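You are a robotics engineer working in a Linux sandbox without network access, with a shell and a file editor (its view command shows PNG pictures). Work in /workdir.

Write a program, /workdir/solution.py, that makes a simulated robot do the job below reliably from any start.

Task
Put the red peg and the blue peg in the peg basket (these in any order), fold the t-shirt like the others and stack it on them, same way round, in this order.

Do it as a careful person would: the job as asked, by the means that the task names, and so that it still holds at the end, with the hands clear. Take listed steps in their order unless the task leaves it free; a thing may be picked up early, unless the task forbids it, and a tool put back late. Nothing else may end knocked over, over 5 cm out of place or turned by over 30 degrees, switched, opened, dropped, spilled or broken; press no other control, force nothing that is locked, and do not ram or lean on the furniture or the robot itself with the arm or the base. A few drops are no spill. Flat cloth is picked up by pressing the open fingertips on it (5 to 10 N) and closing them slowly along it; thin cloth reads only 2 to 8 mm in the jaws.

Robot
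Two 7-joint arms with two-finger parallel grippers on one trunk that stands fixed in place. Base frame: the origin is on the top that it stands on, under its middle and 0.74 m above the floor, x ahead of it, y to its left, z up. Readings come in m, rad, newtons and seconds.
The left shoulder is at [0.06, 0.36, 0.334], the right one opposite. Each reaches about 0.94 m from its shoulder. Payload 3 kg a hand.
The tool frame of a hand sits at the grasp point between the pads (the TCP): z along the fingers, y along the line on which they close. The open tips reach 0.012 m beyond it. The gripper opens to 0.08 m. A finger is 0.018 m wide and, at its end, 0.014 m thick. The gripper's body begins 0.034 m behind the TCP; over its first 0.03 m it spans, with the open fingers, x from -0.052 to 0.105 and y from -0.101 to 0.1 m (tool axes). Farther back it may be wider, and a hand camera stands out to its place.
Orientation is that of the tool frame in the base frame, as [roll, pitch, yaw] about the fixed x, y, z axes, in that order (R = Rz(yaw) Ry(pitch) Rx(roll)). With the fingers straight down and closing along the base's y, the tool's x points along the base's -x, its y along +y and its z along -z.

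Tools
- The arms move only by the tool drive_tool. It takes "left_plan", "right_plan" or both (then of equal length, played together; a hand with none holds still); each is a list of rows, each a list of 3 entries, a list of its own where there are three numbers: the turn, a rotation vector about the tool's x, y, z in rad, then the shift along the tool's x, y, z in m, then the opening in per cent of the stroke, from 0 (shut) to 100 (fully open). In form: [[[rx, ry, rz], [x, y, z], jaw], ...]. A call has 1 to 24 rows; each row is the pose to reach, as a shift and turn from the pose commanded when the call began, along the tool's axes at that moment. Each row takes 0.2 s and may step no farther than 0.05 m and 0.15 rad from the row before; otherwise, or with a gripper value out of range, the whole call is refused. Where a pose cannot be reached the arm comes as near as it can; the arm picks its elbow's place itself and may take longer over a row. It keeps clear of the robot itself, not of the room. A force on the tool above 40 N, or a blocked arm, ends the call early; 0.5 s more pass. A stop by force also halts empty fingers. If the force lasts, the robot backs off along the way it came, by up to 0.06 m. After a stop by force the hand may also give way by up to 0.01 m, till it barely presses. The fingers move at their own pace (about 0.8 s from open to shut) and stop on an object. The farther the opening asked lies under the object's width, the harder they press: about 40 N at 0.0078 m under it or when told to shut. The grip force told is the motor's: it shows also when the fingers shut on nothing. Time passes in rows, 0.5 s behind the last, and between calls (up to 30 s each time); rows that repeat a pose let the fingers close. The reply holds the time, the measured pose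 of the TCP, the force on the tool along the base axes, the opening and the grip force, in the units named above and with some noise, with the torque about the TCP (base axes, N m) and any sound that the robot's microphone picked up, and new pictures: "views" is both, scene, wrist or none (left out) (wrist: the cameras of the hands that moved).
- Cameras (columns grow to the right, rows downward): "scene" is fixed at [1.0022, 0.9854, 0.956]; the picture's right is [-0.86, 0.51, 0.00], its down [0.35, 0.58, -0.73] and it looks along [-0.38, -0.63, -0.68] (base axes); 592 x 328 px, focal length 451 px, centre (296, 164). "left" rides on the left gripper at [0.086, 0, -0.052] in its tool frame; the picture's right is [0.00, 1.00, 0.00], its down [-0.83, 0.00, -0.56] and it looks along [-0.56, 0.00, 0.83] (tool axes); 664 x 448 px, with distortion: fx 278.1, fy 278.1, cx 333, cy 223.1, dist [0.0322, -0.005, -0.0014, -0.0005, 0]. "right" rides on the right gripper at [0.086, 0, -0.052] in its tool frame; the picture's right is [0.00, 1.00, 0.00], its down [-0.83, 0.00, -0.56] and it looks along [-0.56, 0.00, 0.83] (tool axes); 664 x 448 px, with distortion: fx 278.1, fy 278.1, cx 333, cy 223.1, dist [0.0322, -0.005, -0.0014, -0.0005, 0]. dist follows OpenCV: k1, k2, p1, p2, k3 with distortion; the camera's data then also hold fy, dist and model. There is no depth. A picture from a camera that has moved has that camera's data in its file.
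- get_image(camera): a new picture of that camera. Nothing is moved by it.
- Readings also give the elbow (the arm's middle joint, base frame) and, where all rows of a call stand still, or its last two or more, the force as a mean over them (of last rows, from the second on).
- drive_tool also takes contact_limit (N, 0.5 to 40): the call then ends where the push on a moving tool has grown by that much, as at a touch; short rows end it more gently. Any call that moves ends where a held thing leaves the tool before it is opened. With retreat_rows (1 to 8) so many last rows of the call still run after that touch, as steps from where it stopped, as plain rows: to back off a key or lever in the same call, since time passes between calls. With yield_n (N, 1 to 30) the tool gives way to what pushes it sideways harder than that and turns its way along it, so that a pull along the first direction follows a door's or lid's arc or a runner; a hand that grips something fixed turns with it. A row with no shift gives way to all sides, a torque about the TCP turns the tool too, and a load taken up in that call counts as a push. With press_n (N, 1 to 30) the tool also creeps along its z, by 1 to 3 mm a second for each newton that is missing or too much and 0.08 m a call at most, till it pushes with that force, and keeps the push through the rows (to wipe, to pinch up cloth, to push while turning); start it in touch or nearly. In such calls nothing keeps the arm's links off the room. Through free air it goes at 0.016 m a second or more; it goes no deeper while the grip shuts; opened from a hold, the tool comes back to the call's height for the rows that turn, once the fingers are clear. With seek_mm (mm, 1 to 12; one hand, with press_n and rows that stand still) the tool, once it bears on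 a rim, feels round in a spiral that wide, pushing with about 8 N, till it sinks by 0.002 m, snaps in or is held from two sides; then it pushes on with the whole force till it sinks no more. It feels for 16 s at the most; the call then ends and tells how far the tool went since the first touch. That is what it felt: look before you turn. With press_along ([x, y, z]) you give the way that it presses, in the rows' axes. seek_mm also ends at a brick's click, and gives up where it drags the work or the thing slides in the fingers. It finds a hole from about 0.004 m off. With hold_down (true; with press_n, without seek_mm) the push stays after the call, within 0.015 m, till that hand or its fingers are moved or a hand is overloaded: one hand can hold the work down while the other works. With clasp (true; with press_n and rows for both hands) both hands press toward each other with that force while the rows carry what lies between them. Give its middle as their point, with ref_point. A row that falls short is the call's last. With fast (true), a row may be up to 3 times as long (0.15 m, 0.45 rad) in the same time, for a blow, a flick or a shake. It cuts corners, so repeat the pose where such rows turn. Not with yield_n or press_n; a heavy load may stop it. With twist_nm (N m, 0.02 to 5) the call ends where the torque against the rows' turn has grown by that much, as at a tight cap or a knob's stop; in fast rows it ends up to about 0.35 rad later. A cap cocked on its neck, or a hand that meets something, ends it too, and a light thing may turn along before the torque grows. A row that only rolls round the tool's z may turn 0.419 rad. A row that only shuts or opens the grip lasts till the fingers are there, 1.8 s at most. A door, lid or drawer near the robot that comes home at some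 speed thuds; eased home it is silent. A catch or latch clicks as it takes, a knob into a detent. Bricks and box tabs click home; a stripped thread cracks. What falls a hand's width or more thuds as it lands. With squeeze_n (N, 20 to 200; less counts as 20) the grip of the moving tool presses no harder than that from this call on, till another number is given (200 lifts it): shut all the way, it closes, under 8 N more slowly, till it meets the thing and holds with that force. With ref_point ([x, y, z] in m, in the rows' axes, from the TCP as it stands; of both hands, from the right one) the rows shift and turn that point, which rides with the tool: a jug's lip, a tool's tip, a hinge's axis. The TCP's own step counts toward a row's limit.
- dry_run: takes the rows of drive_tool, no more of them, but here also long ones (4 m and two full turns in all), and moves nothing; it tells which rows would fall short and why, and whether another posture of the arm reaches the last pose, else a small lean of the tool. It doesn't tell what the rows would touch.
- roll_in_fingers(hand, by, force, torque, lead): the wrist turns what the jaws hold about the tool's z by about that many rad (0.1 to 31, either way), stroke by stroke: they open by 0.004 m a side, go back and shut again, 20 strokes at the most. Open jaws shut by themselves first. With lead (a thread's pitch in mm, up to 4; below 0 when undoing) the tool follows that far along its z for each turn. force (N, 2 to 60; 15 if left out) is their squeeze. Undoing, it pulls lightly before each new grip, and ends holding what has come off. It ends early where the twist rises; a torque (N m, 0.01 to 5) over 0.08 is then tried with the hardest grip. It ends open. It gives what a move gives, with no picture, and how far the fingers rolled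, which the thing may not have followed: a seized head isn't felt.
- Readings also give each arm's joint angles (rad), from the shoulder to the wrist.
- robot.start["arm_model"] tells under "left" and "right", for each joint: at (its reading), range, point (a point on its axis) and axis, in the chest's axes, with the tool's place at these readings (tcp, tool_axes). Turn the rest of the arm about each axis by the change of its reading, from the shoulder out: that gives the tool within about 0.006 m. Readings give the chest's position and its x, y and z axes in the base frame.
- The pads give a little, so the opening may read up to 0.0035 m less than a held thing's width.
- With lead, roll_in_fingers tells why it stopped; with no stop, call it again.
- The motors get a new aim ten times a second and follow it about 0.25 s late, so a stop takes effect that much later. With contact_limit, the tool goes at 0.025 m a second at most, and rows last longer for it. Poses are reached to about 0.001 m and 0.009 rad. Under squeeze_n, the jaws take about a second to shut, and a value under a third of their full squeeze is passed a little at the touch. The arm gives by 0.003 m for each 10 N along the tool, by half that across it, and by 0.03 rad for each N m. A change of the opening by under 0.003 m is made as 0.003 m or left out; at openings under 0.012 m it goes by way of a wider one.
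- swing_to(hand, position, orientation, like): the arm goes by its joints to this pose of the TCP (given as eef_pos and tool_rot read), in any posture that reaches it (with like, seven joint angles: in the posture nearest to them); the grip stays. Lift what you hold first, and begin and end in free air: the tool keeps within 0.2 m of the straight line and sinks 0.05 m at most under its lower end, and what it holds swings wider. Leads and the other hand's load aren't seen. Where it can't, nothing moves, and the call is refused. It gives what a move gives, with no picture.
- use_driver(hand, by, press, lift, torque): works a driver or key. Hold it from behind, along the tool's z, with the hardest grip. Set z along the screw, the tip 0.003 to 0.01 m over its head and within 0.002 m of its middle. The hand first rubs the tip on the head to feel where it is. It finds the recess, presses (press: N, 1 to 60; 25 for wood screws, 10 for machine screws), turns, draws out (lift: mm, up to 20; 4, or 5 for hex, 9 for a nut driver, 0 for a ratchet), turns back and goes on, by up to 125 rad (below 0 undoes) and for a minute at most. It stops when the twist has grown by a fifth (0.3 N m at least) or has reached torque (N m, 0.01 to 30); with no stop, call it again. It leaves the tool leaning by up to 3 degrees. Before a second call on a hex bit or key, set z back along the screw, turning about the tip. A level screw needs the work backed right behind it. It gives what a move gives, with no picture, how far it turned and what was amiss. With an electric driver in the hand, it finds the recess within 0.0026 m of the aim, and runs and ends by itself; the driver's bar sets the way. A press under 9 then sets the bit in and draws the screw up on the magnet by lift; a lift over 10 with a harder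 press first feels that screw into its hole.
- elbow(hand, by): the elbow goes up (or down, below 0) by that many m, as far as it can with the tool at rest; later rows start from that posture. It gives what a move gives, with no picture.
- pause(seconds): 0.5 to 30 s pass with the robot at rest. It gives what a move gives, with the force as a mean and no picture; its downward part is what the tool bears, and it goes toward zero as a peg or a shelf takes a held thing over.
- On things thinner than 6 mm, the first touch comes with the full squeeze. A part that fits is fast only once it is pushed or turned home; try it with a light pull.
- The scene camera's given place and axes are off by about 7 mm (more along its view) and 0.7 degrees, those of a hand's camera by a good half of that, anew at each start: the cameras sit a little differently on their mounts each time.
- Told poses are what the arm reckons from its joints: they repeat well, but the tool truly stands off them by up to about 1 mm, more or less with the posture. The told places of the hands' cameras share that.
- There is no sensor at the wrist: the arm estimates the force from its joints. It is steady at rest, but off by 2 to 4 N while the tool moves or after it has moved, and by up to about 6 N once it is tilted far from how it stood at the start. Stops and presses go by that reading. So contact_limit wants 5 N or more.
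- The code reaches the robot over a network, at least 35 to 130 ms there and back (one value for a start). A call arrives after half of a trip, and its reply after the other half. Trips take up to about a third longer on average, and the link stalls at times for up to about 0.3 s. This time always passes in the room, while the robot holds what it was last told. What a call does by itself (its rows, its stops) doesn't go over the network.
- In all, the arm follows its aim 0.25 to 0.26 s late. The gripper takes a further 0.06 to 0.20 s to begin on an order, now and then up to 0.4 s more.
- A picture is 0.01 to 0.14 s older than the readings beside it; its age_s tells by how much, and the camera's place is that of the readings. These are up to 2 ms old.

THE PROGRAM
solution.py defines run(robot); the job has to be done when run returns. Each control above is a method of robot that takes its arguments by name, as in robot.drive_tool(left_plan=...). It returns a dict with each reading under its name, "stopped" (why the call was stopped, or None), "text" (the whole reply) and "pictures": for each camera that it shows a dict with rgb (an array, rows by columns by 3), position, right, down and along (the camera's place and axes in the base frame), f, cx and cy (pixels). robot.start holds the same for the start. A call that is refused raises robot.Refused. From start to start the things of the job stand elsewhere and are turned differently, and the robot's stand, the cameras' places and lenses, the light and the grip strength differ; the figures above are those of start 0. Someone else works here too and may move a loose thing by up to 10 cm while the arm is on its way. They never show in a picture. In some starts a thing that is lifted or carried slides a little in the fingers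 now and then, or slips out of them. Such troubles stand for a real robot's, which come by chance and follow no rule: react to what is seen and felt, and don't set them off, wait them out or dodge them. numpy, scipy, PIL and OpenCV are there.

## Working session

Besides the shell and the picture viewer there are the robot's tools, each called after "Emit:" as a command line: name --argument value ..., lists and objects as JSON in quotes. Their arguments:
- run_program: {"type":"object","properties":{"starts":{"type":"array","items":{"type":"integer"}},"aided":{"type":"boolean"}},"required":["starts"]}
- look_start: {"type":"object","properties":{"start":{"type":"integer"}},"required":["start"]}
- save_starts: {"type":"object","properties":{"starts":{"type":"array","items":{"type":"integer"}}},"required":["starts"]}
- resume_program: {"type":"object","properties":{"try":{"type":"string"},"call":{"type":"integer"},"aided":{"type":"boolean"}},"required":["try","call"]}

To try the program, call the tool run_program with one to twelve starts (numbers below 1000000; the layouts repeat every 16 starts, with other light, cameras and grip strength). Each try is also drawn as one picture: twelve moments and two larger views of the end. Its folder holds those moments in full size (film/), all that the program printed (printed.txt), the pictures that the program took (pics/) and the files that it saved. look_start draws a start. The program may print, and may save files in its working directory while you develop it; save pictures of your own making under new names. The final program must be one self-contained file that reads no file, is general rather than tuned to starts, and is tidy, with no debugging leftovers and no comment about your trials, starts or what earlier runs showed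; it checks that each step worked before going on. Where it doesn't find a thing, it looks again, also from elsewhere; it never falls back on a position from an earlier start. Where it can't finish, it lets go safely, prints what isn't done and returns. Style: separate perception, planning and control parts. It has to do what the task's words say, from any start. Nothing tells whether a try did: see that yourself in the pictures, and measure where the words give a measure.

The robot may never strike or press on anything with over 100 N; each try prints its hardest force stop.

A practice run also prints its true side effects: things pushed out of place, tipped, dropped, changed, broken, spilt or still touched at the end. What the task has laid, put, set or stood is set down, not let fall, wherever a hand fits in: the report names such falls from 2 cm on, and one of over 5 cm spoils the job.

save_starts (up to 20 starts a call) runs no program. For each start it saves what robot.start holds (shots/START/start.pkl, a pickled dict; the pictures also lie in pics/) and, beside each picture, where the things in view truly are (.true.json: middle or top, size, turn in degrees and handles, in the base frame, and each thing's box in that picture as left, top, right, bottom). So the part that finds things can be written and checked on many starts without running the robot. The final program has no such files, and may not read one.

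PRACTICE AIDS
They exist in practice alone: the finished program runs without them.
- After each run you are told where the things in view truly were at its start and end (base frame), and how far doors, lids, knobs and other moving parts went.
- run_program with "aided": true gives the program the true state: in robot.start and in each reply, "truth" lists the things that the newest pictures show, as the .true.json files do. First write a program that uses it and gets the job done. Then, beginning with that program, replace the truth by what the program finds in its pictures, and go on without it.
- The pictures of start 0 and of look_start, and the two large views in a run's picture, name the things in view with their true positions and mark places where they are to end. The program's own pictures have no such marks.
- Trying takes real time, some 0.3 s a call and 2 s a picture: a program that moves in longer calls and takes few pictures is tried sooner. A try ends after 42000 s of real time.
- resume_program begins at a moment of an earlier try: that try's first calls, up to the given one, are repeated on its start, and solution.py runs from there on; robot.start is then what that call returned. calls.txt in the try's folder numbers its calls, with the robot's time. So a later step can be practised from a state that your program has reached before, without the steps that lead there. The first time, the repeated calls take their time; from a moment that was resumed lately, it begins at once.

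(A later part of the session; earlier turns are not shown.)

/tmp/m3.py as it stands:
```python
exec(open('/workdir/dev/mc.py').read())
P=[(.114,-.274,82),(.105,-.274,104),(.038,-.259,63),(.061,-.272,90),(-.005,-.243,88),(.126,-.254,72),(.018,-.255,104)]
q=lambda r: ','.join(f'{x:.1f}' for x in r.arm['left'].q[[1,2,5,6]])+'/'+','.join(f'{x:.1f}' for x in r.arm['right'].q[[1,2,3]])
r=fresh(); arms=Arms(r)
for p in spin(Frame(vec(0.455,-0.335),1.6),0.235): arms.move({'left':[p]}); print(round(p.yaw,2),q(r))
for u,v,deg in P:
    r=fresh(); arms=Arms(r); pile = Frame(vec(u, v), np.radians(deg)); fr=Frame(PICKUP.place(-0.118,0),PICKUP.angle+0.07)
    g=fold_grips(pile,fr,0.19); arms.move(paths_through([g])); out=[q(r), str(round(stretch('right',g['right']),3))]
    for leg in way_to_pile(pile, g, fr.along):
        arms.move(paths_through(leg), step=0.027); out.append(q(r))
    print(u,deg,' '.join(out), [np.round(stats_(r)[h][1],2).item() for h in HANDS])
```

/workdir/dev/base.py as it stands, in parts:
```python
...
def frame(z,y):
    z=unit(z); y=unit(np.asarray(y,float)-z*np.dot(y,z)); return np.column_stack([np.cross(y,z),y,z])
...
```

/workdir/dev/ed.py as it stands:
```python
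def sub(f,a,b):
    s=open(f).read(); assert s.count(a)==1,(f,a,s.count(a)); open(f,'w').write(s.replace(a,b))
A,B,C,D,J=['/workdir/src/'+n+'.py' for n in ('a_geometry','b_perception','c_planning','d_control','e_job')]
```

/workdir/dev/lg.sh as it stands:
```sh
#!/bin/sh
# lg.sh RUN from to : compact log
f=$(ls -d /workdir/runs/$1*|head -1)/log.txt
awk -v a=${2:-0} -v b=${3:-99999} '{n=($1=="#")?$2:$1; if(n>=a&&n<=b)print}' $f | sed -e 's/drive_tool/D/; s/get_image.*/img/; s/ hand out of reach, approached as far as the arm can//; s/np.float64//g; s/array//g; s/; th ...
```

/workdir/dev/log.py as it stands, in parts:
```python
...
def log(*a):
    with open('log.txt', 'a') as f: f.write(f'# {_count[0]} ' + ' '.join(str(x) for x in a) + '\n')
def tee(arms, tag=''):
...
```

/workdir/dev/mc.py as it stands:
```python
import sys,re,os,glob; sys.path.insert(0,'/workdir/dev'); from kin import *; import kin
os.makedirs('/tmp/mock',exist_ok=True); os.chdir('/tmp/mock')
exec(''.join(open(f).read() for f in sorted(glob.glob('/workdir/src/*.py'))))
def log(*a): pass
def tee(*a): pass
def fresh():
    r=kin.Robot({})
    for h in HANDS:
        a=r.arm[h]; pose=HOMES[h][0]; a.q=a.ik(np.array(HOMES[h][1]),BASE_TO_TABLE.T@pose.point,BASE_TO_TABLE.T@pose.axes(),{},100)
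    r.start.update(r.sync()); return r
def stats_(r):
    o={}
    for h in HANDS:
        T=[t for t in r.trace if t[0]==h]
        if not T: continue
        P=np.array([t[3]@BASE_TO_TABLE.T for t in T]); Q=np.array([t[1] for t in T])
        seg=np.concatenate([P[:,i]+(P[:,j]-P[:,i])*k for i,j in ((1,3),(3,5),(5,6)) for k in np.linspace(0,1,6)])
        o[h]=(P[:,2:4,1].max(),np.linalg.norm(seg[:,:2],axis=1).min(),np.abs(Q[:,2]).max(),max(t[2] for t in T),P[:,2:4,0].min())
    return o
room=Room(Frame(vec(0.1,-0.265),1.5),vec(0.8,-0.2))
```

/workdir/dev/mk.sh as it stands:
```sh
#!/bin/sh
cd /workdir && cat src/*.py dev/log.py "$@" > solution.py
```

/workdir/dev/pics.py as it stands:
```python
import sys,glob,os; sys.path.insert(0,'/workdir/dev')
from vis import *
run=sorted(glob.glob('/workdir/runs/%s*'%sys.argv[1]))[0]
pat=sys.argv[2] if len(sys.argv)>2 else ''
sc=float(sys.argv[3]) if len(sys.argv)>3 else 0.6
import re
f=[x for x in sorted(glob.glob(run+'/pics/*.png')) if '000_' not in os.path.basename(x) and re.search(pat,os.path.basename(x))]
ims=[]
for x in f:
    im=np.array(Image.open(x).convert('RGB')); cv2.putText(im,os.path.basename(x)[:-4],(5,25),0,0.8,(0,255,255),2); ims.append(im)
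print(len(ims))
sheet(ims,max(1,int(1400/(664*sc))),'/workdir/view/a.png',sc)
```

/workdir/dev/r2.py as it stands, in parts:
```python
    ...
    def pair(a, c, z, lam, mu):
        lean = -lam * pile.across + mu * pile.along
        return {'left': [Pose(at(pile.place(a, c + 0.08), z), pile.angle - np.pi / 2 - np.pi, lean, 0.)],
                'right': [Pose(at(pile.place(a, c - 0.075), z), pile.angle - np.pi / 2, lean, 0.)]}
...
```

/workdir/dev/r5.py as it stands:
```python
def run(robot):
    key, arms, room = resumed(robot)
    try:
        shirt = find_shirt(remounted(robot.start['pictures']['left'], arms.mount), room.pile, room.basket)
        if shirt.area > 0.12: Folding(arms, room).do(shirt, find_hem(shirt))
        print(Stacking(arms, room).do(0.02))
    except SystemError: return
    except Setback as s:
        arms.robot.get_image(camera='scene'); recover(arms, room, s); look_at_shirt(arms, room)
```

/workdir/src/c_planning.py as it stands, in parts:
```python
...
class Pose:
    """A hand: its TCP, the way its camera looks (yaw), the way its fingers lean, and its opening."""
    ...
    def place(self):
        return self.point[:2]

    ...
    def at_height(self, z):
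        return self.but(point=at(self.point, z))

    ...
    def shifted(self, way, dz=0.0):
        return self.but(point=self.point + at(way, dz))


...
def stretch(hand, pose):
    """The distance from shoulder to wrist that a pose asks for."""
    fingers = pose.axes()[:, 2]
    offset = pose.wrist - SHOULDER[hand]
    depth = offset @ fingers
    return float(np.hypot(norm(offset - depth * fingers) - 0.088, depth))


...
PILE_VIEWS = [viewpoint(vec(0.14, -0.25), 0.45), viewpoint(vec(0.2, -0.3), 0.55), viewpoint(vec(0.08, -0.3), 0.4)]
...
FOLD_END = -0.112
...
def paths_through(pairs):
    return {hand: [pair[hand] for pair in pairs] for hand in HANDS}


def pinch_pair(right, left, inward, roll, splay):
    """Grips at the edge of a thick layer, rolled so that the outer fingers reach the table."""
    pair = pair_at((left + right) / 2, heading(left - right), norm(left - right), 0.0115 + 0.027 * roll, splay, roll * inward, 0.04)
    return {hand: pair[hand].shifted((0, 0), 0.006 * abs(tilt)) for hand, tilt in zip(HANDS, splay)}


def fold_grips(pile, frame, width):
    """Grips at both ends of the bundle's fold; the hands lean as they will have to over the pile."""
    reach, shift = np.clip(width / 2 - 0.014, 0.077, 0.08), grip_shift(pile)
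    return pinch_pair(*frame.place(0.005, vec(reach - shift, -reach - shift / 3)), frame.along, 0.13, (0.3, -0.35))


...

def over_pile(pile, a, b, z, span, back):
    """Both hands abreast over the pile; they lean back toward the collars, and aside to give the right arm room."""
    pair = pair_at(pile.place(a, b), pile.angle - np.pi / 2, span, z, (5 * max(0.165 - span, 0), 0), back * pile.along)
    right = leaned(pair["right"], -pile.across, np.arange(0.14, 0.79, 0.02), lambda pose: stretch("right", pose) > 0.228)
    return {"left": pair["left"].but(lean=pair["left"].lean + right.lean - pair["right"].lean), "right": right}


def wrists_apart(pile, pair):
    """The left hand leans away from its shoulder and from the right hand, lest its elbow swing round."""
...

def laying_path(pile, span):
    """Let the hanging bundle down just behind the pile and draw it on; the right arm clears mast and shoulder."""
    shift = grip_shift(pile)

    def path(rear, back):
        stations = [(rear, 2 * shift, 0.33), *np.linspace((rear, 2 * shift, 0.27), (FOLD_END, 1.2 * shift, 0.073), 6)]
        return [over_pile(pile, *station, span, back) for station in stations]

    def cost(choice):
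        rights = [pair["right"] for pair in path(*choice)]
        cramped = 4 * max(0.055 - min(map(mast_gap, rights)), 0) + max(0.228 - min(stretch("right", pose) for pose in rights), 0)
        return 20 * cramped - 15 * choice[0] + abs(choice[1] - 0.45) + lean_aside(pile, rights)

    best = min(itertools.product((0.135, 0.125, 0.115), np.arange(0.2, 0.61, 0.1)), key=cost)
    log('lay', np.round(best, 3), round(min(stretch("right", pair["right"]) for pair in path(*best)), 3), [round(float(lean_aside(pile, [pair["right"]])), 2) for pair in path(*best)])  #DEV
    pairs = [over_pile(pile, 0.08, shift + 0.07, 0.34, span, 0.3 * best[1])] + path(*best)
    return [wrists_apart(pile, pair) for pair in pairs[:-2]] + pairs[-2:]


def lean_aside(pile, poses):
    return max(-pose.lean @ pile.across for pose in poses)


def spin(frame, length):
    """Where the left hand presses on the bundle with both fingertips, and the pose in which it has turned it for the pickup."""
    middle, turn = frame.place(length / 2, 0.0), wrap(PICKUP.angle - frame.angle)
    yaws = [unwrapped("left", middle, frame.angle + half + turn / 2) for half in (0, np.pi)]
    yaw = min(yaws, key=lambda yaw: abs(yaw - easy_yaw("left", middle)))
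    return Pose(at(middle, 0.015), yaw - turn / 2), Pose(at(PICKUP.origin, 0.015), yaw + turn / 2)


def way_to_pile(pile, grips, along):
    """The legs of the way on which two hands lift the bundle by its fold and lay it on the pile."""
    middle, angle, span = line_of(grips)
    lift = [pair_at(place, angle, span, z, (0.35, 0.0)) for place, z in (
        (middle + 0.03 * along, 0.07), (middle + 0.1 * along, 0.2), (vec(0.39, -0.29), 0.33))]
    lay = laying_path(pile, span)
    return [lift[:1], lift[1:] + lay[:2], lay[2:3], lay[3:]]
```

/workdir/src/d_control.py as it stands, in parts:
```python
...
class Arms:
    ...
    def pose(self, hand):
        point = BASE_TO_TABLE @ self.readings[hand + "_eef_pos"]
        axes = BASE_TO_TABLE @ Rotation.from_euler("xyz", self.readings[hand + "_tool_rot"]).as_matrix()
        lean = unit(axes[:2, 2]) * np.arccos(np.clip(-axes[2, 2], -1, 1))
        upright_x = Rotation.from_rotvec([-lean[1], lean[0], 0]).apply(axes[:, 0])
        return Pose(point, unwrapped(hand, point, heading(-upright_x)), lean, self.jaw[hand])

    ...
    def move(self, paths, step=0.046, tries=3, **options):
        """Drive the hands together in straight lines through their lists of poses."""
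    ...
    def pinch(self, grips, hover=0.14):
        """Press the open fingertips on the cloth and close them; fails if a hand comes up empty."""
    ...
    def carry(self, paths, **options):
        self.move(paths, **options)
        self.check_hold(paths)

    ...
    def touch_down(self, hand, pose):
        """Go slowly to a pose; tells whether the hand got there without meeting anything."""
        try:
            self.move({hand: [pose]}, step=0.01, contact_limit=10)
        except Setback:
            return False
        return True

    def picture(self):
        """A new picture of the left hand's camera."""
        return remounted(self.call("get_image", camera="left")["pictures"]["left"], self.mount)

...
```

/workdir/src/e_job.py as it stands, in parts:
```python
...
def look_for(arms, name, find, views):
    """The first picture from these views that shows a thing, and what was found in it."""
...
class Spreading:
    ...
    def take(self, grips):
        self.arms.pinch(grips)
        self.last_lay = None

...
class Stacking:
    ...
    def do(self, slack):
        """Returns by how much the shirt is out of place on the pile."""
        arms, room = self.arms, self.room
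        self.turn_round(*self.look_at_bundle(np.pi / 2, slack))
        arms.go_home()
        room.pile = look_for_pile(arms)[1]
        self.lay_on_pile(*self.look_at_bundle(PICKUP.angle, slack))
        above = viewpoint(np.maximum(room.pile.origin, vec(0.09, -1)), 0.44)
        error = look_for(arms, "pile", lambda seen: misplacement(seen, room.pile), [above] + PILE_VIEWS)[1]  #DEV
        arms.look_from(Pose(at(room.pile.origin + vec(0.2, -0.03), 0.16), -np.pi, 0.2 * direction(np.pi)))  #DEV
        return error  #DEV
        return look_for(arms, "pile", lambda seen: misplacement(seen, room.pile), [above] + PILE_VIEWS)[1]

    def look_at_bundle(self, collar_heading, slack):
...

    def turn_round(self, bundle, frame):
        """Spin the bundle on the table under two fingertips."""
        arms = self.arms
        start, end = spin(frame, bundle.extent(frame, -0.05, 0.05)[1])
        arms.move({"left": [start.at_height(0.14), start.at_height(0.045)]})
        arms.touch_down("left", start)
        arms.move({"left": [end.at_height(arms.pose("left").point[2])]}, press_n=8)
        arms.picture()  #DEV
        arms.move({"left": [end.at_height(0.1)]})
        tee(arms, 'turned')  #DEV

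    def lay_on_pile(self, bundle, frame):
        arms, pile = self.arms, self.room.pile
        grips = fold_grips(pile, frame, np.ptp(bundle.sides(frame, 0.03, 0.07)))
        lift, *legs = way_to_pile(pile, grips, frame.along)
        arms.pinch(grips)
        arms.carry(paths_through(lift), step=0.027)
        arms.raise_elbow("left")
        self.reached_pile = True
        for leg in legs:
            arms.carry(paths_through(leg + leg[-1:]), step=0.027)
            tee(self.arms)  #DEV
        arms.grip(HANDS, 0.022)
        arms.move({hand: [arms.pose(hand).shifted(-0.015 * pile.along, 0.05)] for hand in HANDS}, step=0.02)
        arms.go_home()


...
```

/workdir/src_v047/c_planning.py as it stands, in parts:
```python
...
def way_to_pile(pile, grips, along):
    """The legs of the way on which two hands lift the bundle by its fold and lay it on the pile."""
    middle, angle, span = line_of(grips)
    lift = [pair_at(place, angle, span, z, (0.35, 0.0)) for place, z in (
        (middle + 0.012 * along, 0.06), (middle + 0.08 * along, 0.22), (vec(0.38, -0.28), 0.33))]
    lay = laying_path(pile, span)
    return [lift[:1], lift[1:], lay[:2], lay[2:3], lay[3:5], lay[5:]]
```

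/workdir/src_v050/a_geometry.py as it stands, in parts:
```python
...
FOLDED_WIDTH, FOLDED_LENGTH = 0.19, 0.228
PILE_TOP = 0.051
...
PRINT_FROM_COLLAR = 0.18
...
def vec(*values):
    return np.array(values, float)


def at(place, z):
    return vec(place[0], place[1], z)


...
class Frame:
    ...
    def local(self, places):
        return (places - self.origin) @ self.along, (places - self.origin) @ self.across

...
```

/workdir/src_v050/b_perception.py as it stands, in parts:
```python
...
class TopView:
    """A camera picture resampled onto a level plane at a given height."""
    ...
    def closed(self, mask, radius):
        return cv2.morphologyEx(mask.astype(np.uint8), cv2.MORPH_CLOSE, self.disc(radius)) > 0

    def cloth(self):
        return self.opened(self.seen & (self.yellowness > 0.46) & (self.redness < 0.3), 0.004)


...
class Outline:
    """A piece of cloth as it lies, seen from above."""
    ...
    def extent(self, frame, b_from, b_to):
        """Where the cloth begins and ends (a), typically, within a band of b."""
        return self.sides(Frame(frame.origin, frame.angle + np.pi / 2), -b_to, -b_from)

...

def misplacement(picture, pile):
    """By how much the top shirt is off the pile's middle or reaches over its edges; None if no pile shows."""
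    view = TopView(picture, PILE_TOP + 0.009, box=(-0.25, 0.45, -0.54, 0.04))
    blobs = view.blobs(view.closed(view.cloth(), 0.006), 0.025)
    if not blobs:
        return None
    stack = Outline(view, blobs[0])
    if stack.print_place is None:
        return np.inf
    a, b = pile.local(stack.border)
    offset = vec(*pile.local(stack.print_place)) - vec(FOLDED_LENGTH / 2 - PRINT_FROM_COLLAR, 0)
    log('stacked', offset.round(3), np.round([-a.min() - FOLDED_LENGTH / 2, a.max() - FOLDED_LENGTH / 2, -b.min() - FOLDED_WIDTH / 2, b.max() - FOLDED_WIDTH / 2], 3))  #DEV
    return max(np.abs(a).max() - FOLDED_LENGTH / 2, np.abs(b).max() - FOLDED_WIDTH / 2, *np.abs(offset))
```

```bash
cd /workdir; sh dev/lg.sh 051_start90 3 40 220 | cut -c1-200; python3 dev/pics.py 051_start90 '^(18[5-9]|19|20|21)' 1
```

```text
3 D t=294.3 l:[0.443,-0.216,0.046] y-1.54 o79.7 F[-1,0,0] q[0.4,0.4,0.0,2.5,-0.1,0.3,-0.3] r:[0.03,-0.66,0.3] y-0.78 o80.0 F[1,0,0] q[-0.1,-0.3,-0.1,2.5,-0.0,1.0,-0.2]
4 D t=296.4 l:[0.443,-0.218,0.023] y-1.54 o79.7 F[-2,3,4] q[0.4,0.4,0.0,2.5,-0.1,0.2,-0.3] r:[0.03,-0.66,0.3] y-0.78 o80.0 F[1,1,0] q[-0.1,-0.3,-0.1,2.5,-0.0,1.0,-0.2] STOP stopped in row 4 (left hand
5 D t=301.8 l:[0.495,-0.349,0.022] y-4.61 o79.6 F[0,1,10] q[-0.2,0.8,0.6,2.0,-0.8,0.6,-2.9] r:[0.03,-0.66,0.3] y-0.78 o80.0 F[1,1,0] q[-0.1,-0.3,-0.1,2.5,-0.0,1.0,-0.2]
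6 img
7 D t=303.0 l:[0.495,-0.349,0.096] y-4.61 o79.7 F[1,0,-2] q[-0.3,0.7,0.7,2.0,-0.7,0.7,-3.0] r:[0.03,-0.66,0.3] y-0.78 o80.0 F[1,0,0] q[-0.1,-0.3,-0.1,2.5,-0.0,1.0,-0.2]
8 D t=304.3 l:[0.495,-0.348,0.2] y-4.61 o79.7 F[0,0,-1] q[-0.4,0.5,0.9,2.0,-0.5,0.9,-3.1] r:[0.03,-0.66,0.3] y-0.78 o80.0 F[1,0,0] q[-0.1,-0.3,-0.1,2.5,-0.0,1.0,-0.2]
9 swing_to t=308.9 l:[0.46,-0.312,0.459] y-1.57 o79.7 F[2,2,-3] q[0.4,0.4,0.2,1.1,-0.2,2.2,-0.2] r:[0.03,-0.66,0.3] y-0.78 o80.0 F[1,0,0] q[-0.1,-0.3,-0.1,2.5,-0.0,1.0,-0.2]
10 D t=312.1 l:[0.141,-0.293,0.358] y-1.57 o79.7 F[0,2,-1] q[0.7,0.3,0.4,1.6,0.0,1.9,0.3] r:[0.03,-0.66,0.3] y-0.78 o80.0 F[1,0,0] q[-0.1,-0.3,-0.1,2.5,-0.0,1.0,-0.2]
11 img
12 D t=315.0 l:[0.46,-0.31,0.46] y-1.57 o79.7 F[2,3,-3] q[0.4,0.4,0.2,1.1,-0.2,2.2,-0.2] r:[0.03,-0.66,0.3] y-0.78 o80.0 F[1,0,0] q[-0.1,-0.3,-0.1,2.5,-0.0,1.0,-0.2]
13 img
# 13 askew
# 13 size 0.238 0.198 0.191 0.07
# 13 lay [0.115 0.6  ] 0.224 [0.52, 0.72, 0.78, 0.78, 0.76, 0.68, 0.52]
14 D t=320.5 l:[0.557,-0.229,0.047] y-2.97 o39.7 F[0,0,0] q[-0.9,0.9,1.0,2.3,-0.8,0.5,-1.6] r:[0.409,-0.254,0.049] y0.16 o40.0 F[-1,0,0] q[0.6,0.8,0.4,1.6,-0.4,1.2,0.2]
15 D t=321.7 l:[0.558,-0.228,0.029] y-2.97 o39.7 F[-1,2,-1] q[-0.9,0.9,0.9,2.3,-0.8,0.5,-1.6] r:[0.408,-0.255,0.029] y0.17 o40.0 F[-2,-1,2] q[0.6,0.9,0.3,1.6,-0.5,1.1,0.2]
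16 D t=323.2 l:[0.558,-0.229,0.024] y-2.97 o39.7 F[-1,1,-1] q[-0.9,0.9,0.9,2.2,-0.8,0.5,-1.6] r:[0.408,-0.255,0.024] y0.17 o40.0 F[-1,0,1] q[0.6,0.9,0.3,1.6,-0.5,1.1,0.2]
17 D t=324.1 l:[0.558,-0.228,0.02] y-2.97 o39.7 F[0,1,0] q[-0.9,0.9,0.9,2.2,-0.8,0.5,-1.6] r:[0.408,-0.254,0.02] y0.17 o40.0 F[-2,0,2] q[0.6,0.9,0.3,1.6,-0.5,1.1,0.2]
18 D t=324.9 l:[0.558,-0.229,0.019] y-2.97 o39.6 F[-1,1,4] q[-0.9,0.9,0.9,2.2,-0.8,0.5,-1.6] r:[0.408,-0.254,0.019] y0.17 o40.1 F[-2,0,7] q[0.6,0.9,0.3,1.5,-0.5,1.1,0.2]
19 D t=326.1 l:[0.557,-0.23,0.02] y-2.98 o5.2 F[0,0,6] q[-0.9,0.9,0.9,2.2,-0.8,0.5,-1.6] r:[0.409,-0.255,0.021] y0.17 o7.6 F[-1,0,10] q[0.6,0.9,0.3,1.5,-0.5,1.1,0.2]
20 D t=327.6 l:[0.563,-0.258,0.066] y-2.97 o5.0 F[-1,0,0] q[-0.8,0.9,1.0,2.1,-0.7,0.8,-1.6] r:[0.411,-0.284,0.066] y0.17 o6.6 F[0,2,0] q[0.4,0.7,0.4,1.9,-0.4,0.7,0.1]
21 elbow t=329.3 l:[0.563,-0.259,0.067] y-2.97 o5.0 F[-2,1,-1] q[-0.3,0.5,0.5,2.1,0.1,0.7,-2.1] r:[0.411,-0.284,0.066] y0.17 o6.6 F[-1,1,0] q[0.4,0.7,0.4,1.9,-0.4,0.7,0.1]
22 elbow t=330.4 l:[0.563,-0.258,0.066] y-2.97 o5.0 F[-1,0,0] q[-0.0,0.5,0.2,2.1,0.3,0.7,-2.3] r:[0.411,-0.284,0.066] y0.17 o6.6 F[-1,1,0] q[0.4,0.7,0.4,1.9,-0.4,0.7,0.1]
23 D t=335.1 l:[0.394,-0.253,0.334] y-3.02 o5.0 F[1,1,-2] q[0.1,-0.2,0.4,2.2,0.4,1.2,-2.0] r:[0.243,-0.271,0.332] y0.12 o6.6 F[0,1,0] q[0.2,-0.3,0.6,2.3,0.2,1.1,-0.2]
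24 D t=338.9 l:[0.099,-0.12,0.333] y-3.19 o4.9 F[0,-1,0] q[0.4,-0.4,0.4,2.6,1.0,1.5,-1.9] r:[-0.055,-0.125,0.331] y-0.05 o6.4 F[1,0,0] q[0.6,-1.0,0.3,2.9,0.8,1.8,-0.1]
25 D t=340.4 l:[0.097,-0.128,0.269] y-3.18 o4.8 F[-3,2,-3] q[0.4,-0.1,0.4,2.5,1.0,1.5,-2.1] r:[-0.055,-0.125,0.27] y-0.04 o6.4 F[1,1,0] q[0.6,-0.7,0.4,2.9,0.8,1.7,-0.2]
26 D t=345.8 l:[0.075,-0.357,0.073] y-3.19 o4.7 F[-1,2,-2] q[0.5,1.0,0.6,1.5,0.1,1.3,-1.5] r:[-0.077,-0.351,0.074] y-0.05 o6.7 F[-3,3,7] q[0.1,0.0,0.0,3.0,0.3,0.9,-0.8]
27 D t=347.5 l:[0.075,-0.357,0.073] y-3.19 o21.7 F[0,2,-3] q[0.5,1.0,0.6,1.5,0.1,1.3,-1.5] r:[-0.077,-0.351,0.074] y-0.05 o21.7 F[-1,0,1] q[0.1,0.0,0.0,3.0,0.3,0.9,-0.8]
28 D t=348.7 l:[0.074,-0.372,0.122] y-3.19 o21.7 F[0,2,-5] q[0.5,1.0,0.7,1.4,0.1,1.4,-1.4] r:[-0.077,-0.365,0.123] y-0.05 o21.7 F[0,1,-1] q[0.1,-0.2,0.0,3.0,0.2,1.2,-0.8]
29 D t=354.9 l:[0.459,-0.311,0.458] y-1.57 o80.0 F[-1,2,-2] q[0.4,0.4,0.3,1.1,-0.2,2.2,-0.2] r:[0.031,-0.66,0.3] y-0.78 o79.4 F[-1,1,0] q[-0.2,-0.3,-0.0,2.5,-0.0,1.0,-0.2]
30 D t=357.4 l:[0.09,-0.284,0.349] y-1.57 o80.0 F[2,3,-2] q[0.7,0.4,0.5,1.6,0.1,1.8,0.4] r:[0.031,-0.66,0.3] y-0.78 o79.4 F[-1,1,0] q[-0.2,-0.3,-0.0,2.5,-0.0,1.0,-0.2]
31 img
# 31 stacked [0.    0.009] [ 0.01  -0.006  0.022  0.01 ]
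32 D t=361.2 l:[0.191,-0.272,0.159] y-3.14 o80.0 F[0,1,-2] q[0.4,0.1,0.6,2.4,0.2,0.6,-1.6] r:[0.031,-0.66,0.3] y-0.78 o79.4 F[-1,1,0] q[-0.2,-0.3,-0.0,2.5,-0.0,1.0,-0.2]
33 img
7
```

View /workdir/view/a.png

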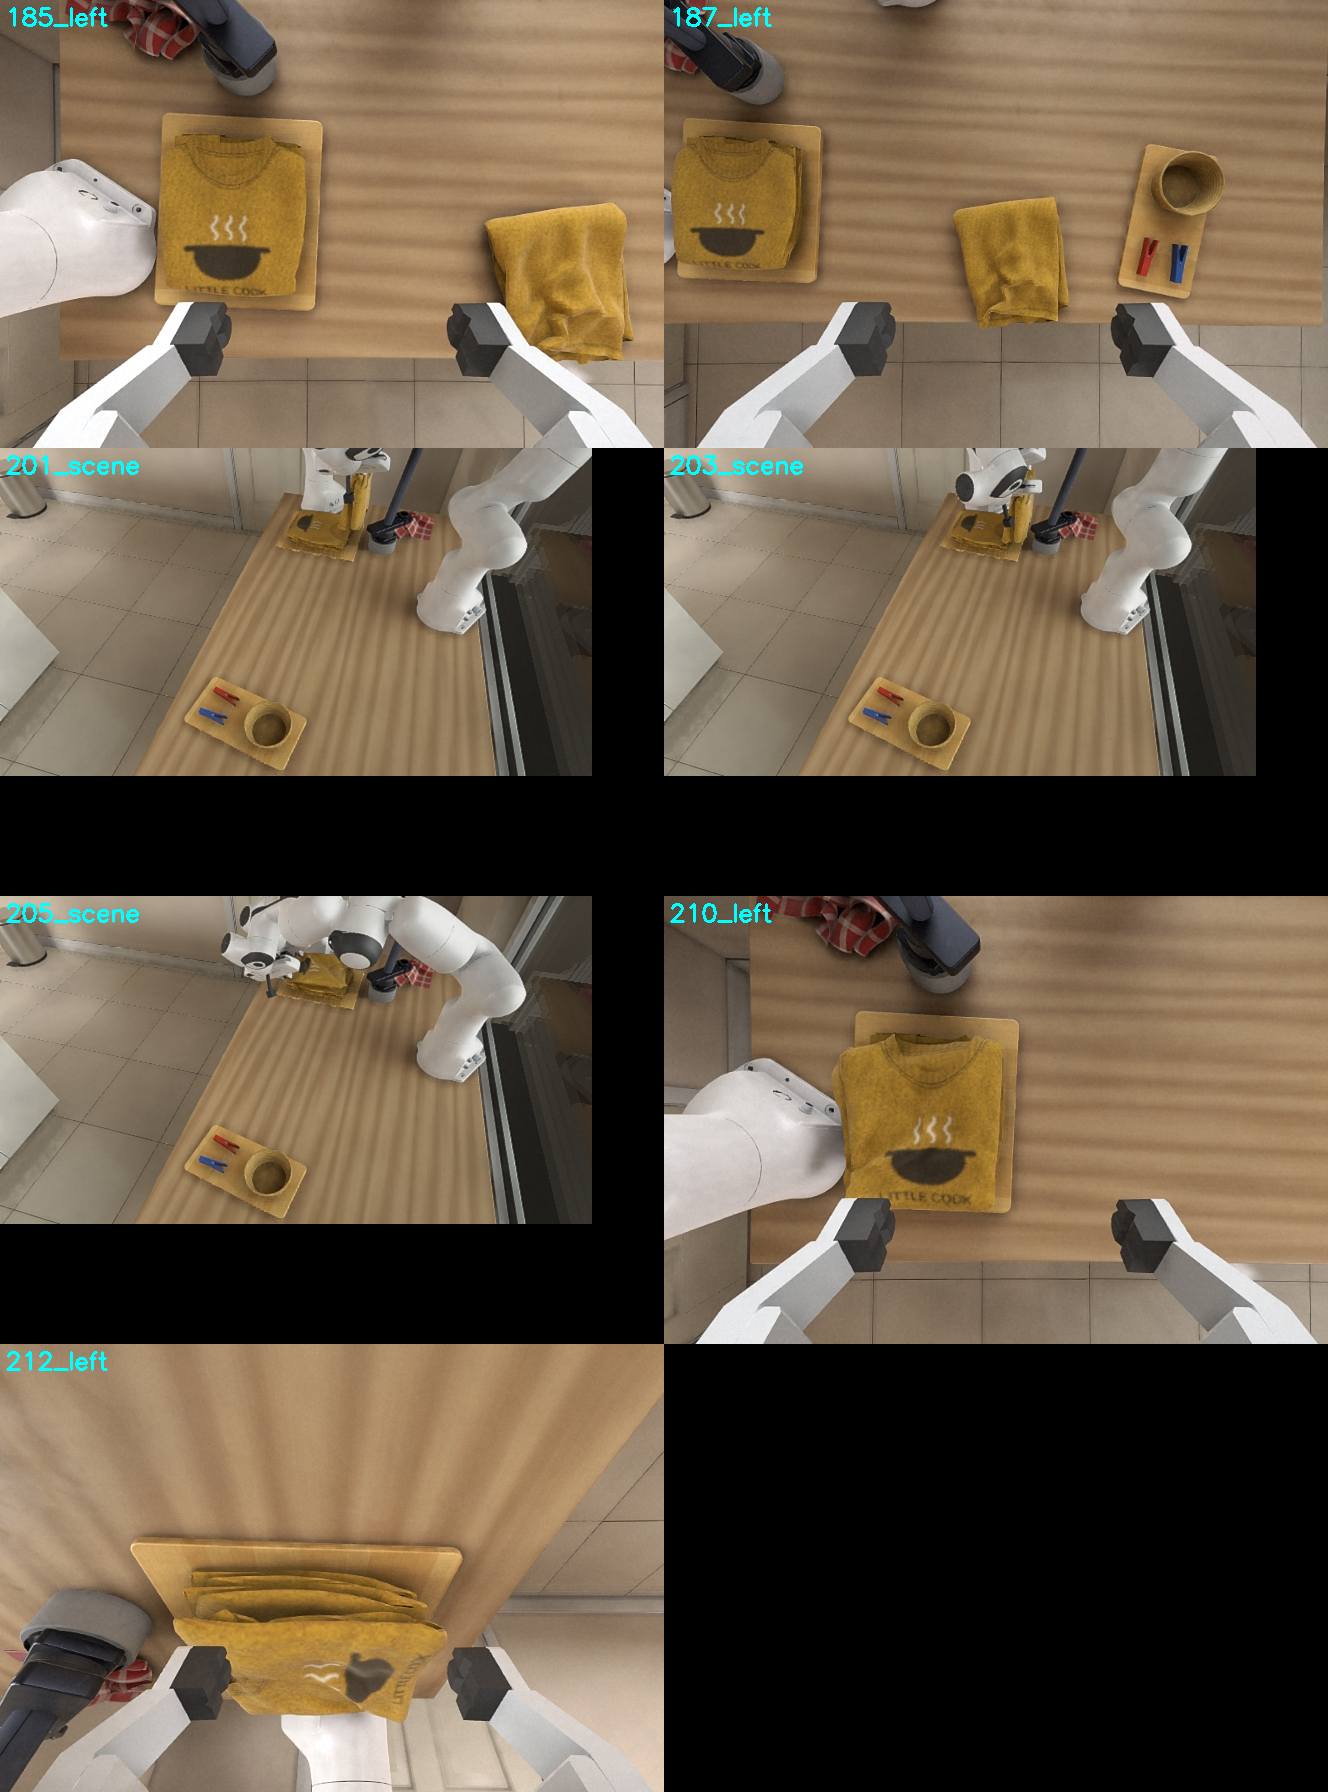

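```bash
cd /workdir && cat > /tmp/e6.py <<'EOF'
exec(open('dev/ed.py').read())
s=open(C).read()
i=s.index('def fold_grips'); j=s.index('def over_pile')
s=s[:i]+'''def fold_grips(frame, width):
    """Grips at both ends of the bundle's fold; the hands lean as they will have to over the pile."""
    reach = np.clip(width / 2 - 0.016, 0.077, 0.08)
    return pinch_pair(*frame.place(0.005, vec(reach, -reach)), frame.along, 0.13, (0.32, -0.42))


'''+s[j:]
i=s.index('def laying_path'); j=s.index('def lean_aside')
s=s[:i]+'''def laying_path(pile, span):
    """Let the hanging bundle down just behind the pile and draw it on; the right arm clears mast and shoulder.

    A pile very near the right shoulder gets the bundle off centre, because a grip that twists opens its hem.
    """
    def path(rear, back, aside):
        stations = [(rear, aside, 0.33), *np.linspace((rear, aside, 0.27), (FOLD_END, aside, 0.073), 6)]
        return [over_pile(pile, *station, span, back) for station in stations]

    def cost(choice):
        rights = [pair["right"] for pair in path(*choice)]
        cramped = 4 * max(0.055 - min(map(mast_gap, rights)), 0) + max(lean_aside(pile, rights) - 0.47, 0)
        return 20 * cramped - 15 * choice[0] + abs(choice[1] - 0.45) + lean_aside(pile, rights) + 20 * choice[2]

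    best = min(itertools.product((0.135, 0.12), (0.15, 0.3, 0.45, 0.6), np.arange(0, 0.08, 0.015)), key=cost)
    log('lay', np.round(best, 3), round(min(stretch("right", pair["right"]) for pair in path(*best)), 3), [round(float(lean_aside(pile, [pair["right"]])), 2) for pair in path(*best)])  #DEV
    pairs = [over_pile(pile, 0.08, best[2] + 0.07, 0.34, span, 0.3 * best[1])] + path(*best)
    return [wrists_apart(pile, pair) for pair in pairs[:-2]] + pairs[-2:]


'''+s[j:]
open(C,'w').write(s)
sub(J,"fold_grips(pile, frame,","fold_grips(frame,")
sub(J,'''        error = look_for(arms, "pile", lambda seen: misplacement(seen, room.pile), [above] + PILE_VIEWS)[1]  #DEV
''','''        stack = look_for(arms, "pile", find_stack, [above] + PILE_VIEWS)[1]
        misplacement(stack, room.pile)  #DEV
        offset = stack.print_place - room.pile.place(FOLDED_LENGTH / 2 - PRINT_FROM_COLLAR, 0.003)
        goal = Pose(at(room.pile.place(-0.01, 0.0), PILE_TOP + 0.014), room.pile.angle - 1.5 * np.pi, jaw=0.06)
        arms.slide(goal.shifted(offset), goal, 5)
        tee(arms, 'slid')  #DEV
        error = misplacement(look_for(arms, "pile", find_stack, [above] + PILE_VIEWS)[1], room.pile)  #DEV
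''')
sub(J,'''        return look_for(arms, "pile", lambda seen: misplacement(seen, room.pile), [above] + PILE_VIEWS)[1]
''','''        return misplacement(look_for(arms, "pile", find_stack, [above] + PILE_VIEWS)[1], room.pile)
''')
s=open(J).read()
i=s.index('    def turn_round'); j=s.index('    def lay_on_pile')
s=s[:i]+'''    def turn_round(self, bundle, frame):
        self.arms.slide(*spin(frame, bundle.extent(frame, -0.05, 0.05)[1]), 8)
        tee(self.arms, 'turned')  #DEV

'''+s[j:]
open(J,'w').write(s)
sub(D,'''    def picture(self):''','''    def slide(self, start, goal, force):
        """Press the left hand's open fingertips on a bundle and move it along under them."""
        self.move({"left": [start.shifted((0, 0), 0.1), start.shifted((0, 0), 0.03)]})
        self.touch_down("left", start)
        self.move({"left": [goal.at_height(self.pose("left").point[2])]}, step=0.01, press_n=force)
        self.move({"left": [self.pose("left").shifted((0, 0), 0.06)]})

    def picture(self):''')
s=open(B).read()
i=s.index('def misplacement')
s=s[:i]+'''def find_stack(picture):
    """The outline of the pile with the new shirt on it."""
    view = TopView(picture, PILE_TOP + 0.012, box=(-0.25, 0.45, -0.54, 0.04))
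    blobs = view.blobs(view.closed(view.cloth(), 0.006), 0.025)
    return Outline(view, blobs[0]) if blobs else None


def misplacement(stack, pile):
    """By how much the top shirt is off the pile's middle or reaches over its edges."""
    if stack.print_place is None:
        return np.inf
'''+s[s.index('    a, b = pile.local(stack.border)'):]
open(B,'w').write(s)
sub(C,"lift[1:] + lay[:2], lay[2:3]","lift[1:], lay[:2], lay[2:3]")
sub(C,"z, (0.35, 0.0)) for place","z, (0.4, -0.1)) for place")
EOF
python3 /tmp/e6.py; sed -i '1a def log(*a): print(*a,end=" ")' /tmp/m3.py; time python3 /tmp/m3.py | cut -c1-100;  sh dev/mk.sh dev/rooms_.py dev/r5.py; python3 -c "import solution"
```

```text
-1.54 0.5,0.0,0.2,-0.3/-0.3,-0.1,2.5
-4.61 0.8,0.6,0.6,-2.9/-0.3,-0.1,2.5Traceback (most recent call last):
  File "/tmp/m3.py", line 9, in <module>
    g=fold_grips(pile,fr,0.19); arms.move(paths_through([g])); out=[q(r), str(round(stretch('right',g['right']),3))]
TypeError: fold_grips() takes 2 positional arguments but 3 were given

real	0m0.795s
user	0m0.764s
sys	0m0.120s
```

```bash
cd /workdir && sed -i 's/fold_grips(pile,fr/fold_grips(fr/' /tmp/m3.py; time python3 /tmp/m3.py | cut -c1-100; python3 - <<'EOF'
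exec(open('dev/ed.py').read())
sub(J,'''        arms.pinch(grips)
        arms.carry(paths_through(lift)''','''        arms.move({"left": [grips["left"].at_height(0.14)]})
        arms.pinch(grips)
        arms.carry(paths_through(lift)''')
EOF
sh dev/mk.sh dev/rooms_.py dev/r5.py; python3 -c "import solution"
```

```text
-1.54 0.5,0.0,0.2,-0.3/-0.3,-0.1,2.5
-4.61 0.8,0.6,0.6,-2.9/-0.3,-0.1,2.5
lay [0.135 0.45  0.   ] 0.228 [0.14, 0.14, 0.26, 0.32, 0.34, 0.3, 0.18] 0.114 82 0.6,0.3,0.4,-2.5/0.
lay [0.135 0.45  0.   ] 0.228 [0.14, 0.2, 0.24, 0.22, 0.16, 0.14, 0.14] 0.105 104 0.6,0.3,0.4,-2.5/0
lay [0.135 0.3   0.075] 0.228 [0.14, 0.14, 0.22, 0.4, 0.5, 0.52, 0.5] 0.038 63 0.6,0.3,0.4,-2.5/0.9,
lay [0.135 0.45  0.015] 0.228 [0.14, 0.3, 0.42, 0.46, 0.44, 0.36, 0.2] 0.061 90 0.6,0.3,0.4,-2.5/0.9
lay [0.12  0.45  0.075] 0.228 [0.14, 0.32, 0.46, 0.5, 0.5, 0.46, 0.34] -0.005 88 0.6,0.3,0.4,-2.5/0.
lay [0.135 0.45  0.   ] 0.228 [0.14, 0.14, 0.2, 0.34, 0.4, 0.4, 0.36] 0.126 72 0.6,0.3,0.4,-2.5/0.9,
lay [0.12  0.45  0.045] 0.229 [0.14, 0.36, 0.42, 0.44, 0.4, 0.28, 0.14] 0.018 104 0.6,0.3,0.4,-2.5/0
real	0m2.450s
user	0m2.318s
sys	0m0.133s
```

Emit:
resume_program --try "047_start90" --call 139 --aided true

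```text
start 90: the program crashed; ended at 360 s after 40 calls; force stops 0; side effects: none; picture: runs/052_start90/film.png
truly, at the start (base frame, m): red peg middle [0.763, 0.289, 0.018], turned 29.0 degrees; peg basket top [0.708, 0.425, 0.015], turned -146.0 degrees; blue peg middle [0.813, 0.323, 0.018], turned 38.0 degrees; yellow t-shirt middle [0.446, 0.119, 0.035], its own corners (two of the hem, then the upper outer ends) [[0.5, 0.059, 0.002], [0.434, 0.1, 0.001], [0.504, 0.201, 0.001], [0.438, 0.025, 0.003]], the middle of its top edge [0.419, 0.221, 0.002], 17% lying open; peg basket middle [0.708, 0.425, 0.033], turned -146.0 degrees
truly, at the end (base frame, m): red peg middle [0.763, 0.289, 0.018], turned 29.0 degrees; peg basket top [0.708, 0.425, 0.015], turned -146.0 degrees; blue peg middle [0.813, 0.323, 0.018], turned 38.0 degrees; yellow t-shirt middle [0.23, -0.139, 0.054], its own corners (two of the hem, then the upper outer ends) [[0.064, -0.131, 0.069], [0.184, -0.025, 0.044], [0.251, -0.082, 0.031], [0.187, -0.151, 0.062]], the middle of its top edge [0.156, -0.04, 0.054], 26% lying open; folded yellow t-shirt middle [0.167, -0.175, 0.041], turned 44.0 degrees; folded yellow t-shirt middle [0.159, -0.17, 0.02], turned 41.0 degrees; shirt board middle [0.161, -0.173, 0.005], turned 43.0 degrees
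turned z 0.189 hem [0.22, -0.094, 0.002] [0.247, -0.115, 0.002] neck [0.238, -0.093, 0.002]
 z 0.33 hem [-0.074, -0.013, 0.105] [0.03, -0.005, 0.097] neck [0.003, 0.021, 0.101]
 z 0.329 hem [-0.084, 0.015, 0.098] [0.031, 0.008, 0.097] neck [0.004, 0.027, 0.104]
 z 0.27 hem [-0.112, 0.011, 0.043] [0.027, 0.016, 0.047] neck [0.017, 0.031, 0.052]
 z 0.074 hem [-0.116, 0.214, 0.069] [0.043, 0.21, 0.046] neck [0.013, 0.218, 0.054]
Traceback (most recent call last):
  File "solution.py", line 1513, in run
    print(Stacking(arms, room).do(0.02))
          ~~~~~~~~~~~~~~~~~~~~~~~^^^^^^
  File "solution.py", line 1375, in do
    offset = stack.print_place - room.pile.place(FOLDED_LENGTH / 2 - PRINT_FROM_COLLAR, 0.003)
             ~~~~~~~~~~~~~~~~~~^~~~~~~~~~~~~~~~~~~~~~~~~~~~~~~~~~~~~~~~~~~~~~~~~~~~~~~~~~~~~~~
TypeError: unsupported operand type(s) for -: 'NoneType' and 'float'
```

```bash
cd /workdir; sh dev/lg.sh 052_start90 12 60 220 | cut -c1-200; python3 dev/pics.py 052_start90 '^(19|20|21|22)' 1
```

```text
12 img
# 12 askew
# 12 size 0.239 0.197 0.191 0.06
# 12 lay [0.12  0.6   0.075] 0.228 [0.26, 0.46, 0.54, 0.54, 0.52, 0.42, 0.28]
13 D t=317.6 l:[0.552,-0.232,0.14] y-2.99 o39.7 F[0,2,-1] q[-0.1,0.2,0.3,2.3,0.5,0.7,-2.4] r:[0.03,-0.66,0.3] y-0.78 o80.0 F[1,1,0] q[-0.1,-0.3,-0.1,2.5,-0.0,1.0,-0.2]
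14 D t=323.6 l:[0.551,-0.231,0.046] y-2.97 o39.7 F[0,0,-1] q[-1.0,0.9,1.0,2.3,-0.9,0.6,-1.5] r:[0.397,-0.256,0.05] y0.16 o40.0 F[-1,-1,0] q[0.6,0.9,0.4,1.5,-0.4,1.2,0.2]
15 D t=324.8 l:[0.552,-0.231,0.029] y-2.97 o39.7 F[0,-1,-2] q[-0.9,1.0,1.0,2.2,-0.9,0.6,-1.5] r:[0.395,-0.258,0.029] y0.17 o40.0 F[-1,-1,2] q[0.6,0.9,0.3,1.5,-0.4,1.2,0.2]
16 D t=325.6 l:[0.551,-0.231,0.024] y-2.98 o39.7 F[0,-1,-1] q[-0.9,1.0,1.0,2.2,-0.9,0.6,-1.5] r:[0.395,-0.257,0.025] y0.16 o40.0 F[-1,0,3] q[0.6,0.9,0.3,1.5,-0.4,1.2,0.2]
17 D t=326.4 l:[0.552,-0.232,0.02] y-2.98 o39.6 F[-1,-1,0] q[-0.9,1.0,0.9,2.2,-0.9,0.6,-1.5] r:[0.395,-0.257,0.021] y0.17 o40.1 F[-2,0,5] q[0.6,0.9,0.3,1.5,-0.4,1.2,0.2]
18 D t=327.3 l:[0.553,-0.231,0.019] y-2.98 o39.8 F[-2,0,5] q[-0.9,1.0,0.9,2.2,-0.9,0.5,-1.5] r:[0.396,-0.257,0.019] y0.16 o40.0 F[-3,-4,14] q[0.6,0.9,0.3,1.5,-0.5,1.2,0.2]
19 D t=328.5 l:[0.553,-0.232,0.021] y-2.98 o5.8 F[-1,-1,9] q[-0.9,1.0,0.9,2.2,-0.9,0.6,-1.5] r:[0.396,-0.257,0.021] y0.16 o6.1 F[0,-1,9] q[0.6,0.9,0.3,1.5,-0.5,1.2,0.2]
20 D t=329.7 l:[0.556,-0.26,0.066] y-2.98 o5.4 F[0,0,-2] q[-0.9,1.0,1.1,2.1,-0.7,0.8,-1.6] r:[0.399,-0.287,0.066] y0.16 o5.9 F[0,0,0] q[0.4,0.7,0.4,1.9,-0.4,0.8,0.1]
21 elbow t=331.6 l:[0.556,-0.26,0.066] y-2.98 o5.4 F[0,0,-1] q[-0.2,0.5,0.4,2.1,0.2,0.7,-2.2] r:[0.399,-0.287,0.066] y0.16 o5.9 F[0,0,0] q[0.4,0.7,0.4,1.9,-0.4,0.8,0.1]
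22 elbow t=332.5 l:[0.556,-0.26,0.066] y-2.98 o5.4 F[0,0,-1] q[-0.2,0.5,0.4,2.1,0.2,0.7,-2.2] r:[0.399,-0.287,0.066] y0.16 o5.9 F[0,0,0] q[0.4,0.7,0.4,1.9,-0.4,0.8,0.1]
23 elbow t=333.4 l:[0.556,-0.26,0.066] y-2.98 o5.4 F[0,0,-1] q[-0.2,0.5,0.4,2.1,0.2,0.7,-2.2] r:[0.399,-0.287,0.066] y0.16 o5.9 F[0,0,0] q[0.4,0.7,0.4,1.9,-0.4,0.8,0.1]
24 D t=336.8 l:[0.468,-0.278,0.33] y-2.98 o5.4 F[0,1,-1] q[-0.2,-0.0,0.5,2.1,0.4,1.2,-2.1] r:[0.31,-0.303,0.33] y0.16 o5.9 F[0,0,0] q[0.2,-0.0,0.6,2.1,-0.0,1.2,-0.2]
25 D t=340.7 l:[0.15,-0.118,0.329] y-3.18 o5.3 F[-1,0,-3] q[0.2,-0.5,0.6,2.5,0.8,1.6,-1.9] r:[-0.008,-0.122,0.329] y-0.04 o5.8 F[2,1,0] q[0.7,-1.0,0.3,2.9,0.9,1.6,-0.1]
26 D t=342.2 l:[0.15,-0.124,0.27] y-3.19 o5.2 F[0,0,-3] q[0.2,-0.2,0.6,2.5,0.8,1.6,-2.0] r:[-0.009,-0.122,0.27] y-0.04 o5.8 F[2,0,0] q[0.6,-0.7,0.4,2.9,0.9,1.5,-0.2]
27 D t=347.0 l:[0.142,-0.339,0.093] y-3.19 o5.0 F[0,0,-2] q[0.4,0.9,0.7,1.6,-0.0,1.3,-1.4] r:[-0.019,-0.339,0.087] y-0.04 o5.8 F[1,2,0] q[0.2,-0.1,0.1,3.0,0.5,0.9,-0.9] | left: row 16 (row 16: the arm
28 D t=348.6 l:[0.14,-0.36,0.073] y-3.18 o5.0 F[-1,2,-3] q[0.3,1.1,0.9,1.5,-0.3,1.4,-1.2] r:[-0.019,-0.354,0.074] y-0.04 o6.5 F[0,3,7] q[0.2,-0.0,0.1,3.0,0.5,0.8,-1.0]
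29 D t=350.1 l:[0.14,-0.36,0.073] y-3.18 o22.1 F[0,2,-3] q[0.3,1.1,0.9,1.5,-0.3,1.4,-1.2] r:[-0.019,-0.354,0.074] y-0.04 o22.4 F[2,0,0] q[0.2,-0.0,0.1,3.0,0.5,0.8,-1.0]
30 D t=351.4 l:[0.141,-0.376,0.123] y-3.17 o22.1 F[-1,1,-3] q[0.3,1.0,0.9,1.4,-0.3,1.5,-1.2] r:[-0.019,-0.368,0.123] y-0.05 o22.4 F[1,2,0] q[0.1,-0.2,0.0,3.0,0.4,1.0,-0.9]
31 D t=353.9 l:[0.14,-0.376,0.2] y-3.17 o22.1 F[0,2,-4] q[0.3,0.9,0.9,1.4,-0.2,1.6,-1.2] r:[0.03,-0.661,0.3] y-0.78 o80.0 F[-1,0,0] q[-0.2,-0.3,0.0,2.5,0.0,1.0,-0.2]
32 swing_to t=356.0 l:[0.46,-0.311,0.459] y-1.57 o22.1 F[-1,0,-3] q[0.4,0.4,0.2,1.1,-0.2,2.2,-0.2] r:[0.032,-0.661,0.299] y-0.78 o80.0 F[-2,-1,0] q[-0.2,-0.3,0.0,2.5,0.0,1.0,-0.2]
33 D t=357.4 l:[0.46,-0.312,0.459] y-1.57 o79.6 F[0,0,-3] q[0.4,0.4,0.2,1.1,-0.2,2.2,-0.2] r:[0.031,-0.661,0.299] y-0.78 o80.0 F[-2,-1,0] q[-0.2,-0.3,0.0,2.5,0.0,1.0,-0.2]
34 D t=360.0 l:[0.09,-0.284,0.348] y-1.57 o79.6 F[1,1,-2] q[0.8,0.4,0.4,1.6,0.1,1.8,0.4] r:[0.031,-0.661,0.299] y-0.78 o80.0 F[-1,-1,0] q[-0.2,-0.3,0.0,2.5,0.0,1.0,-0.2]
35 img
5
```

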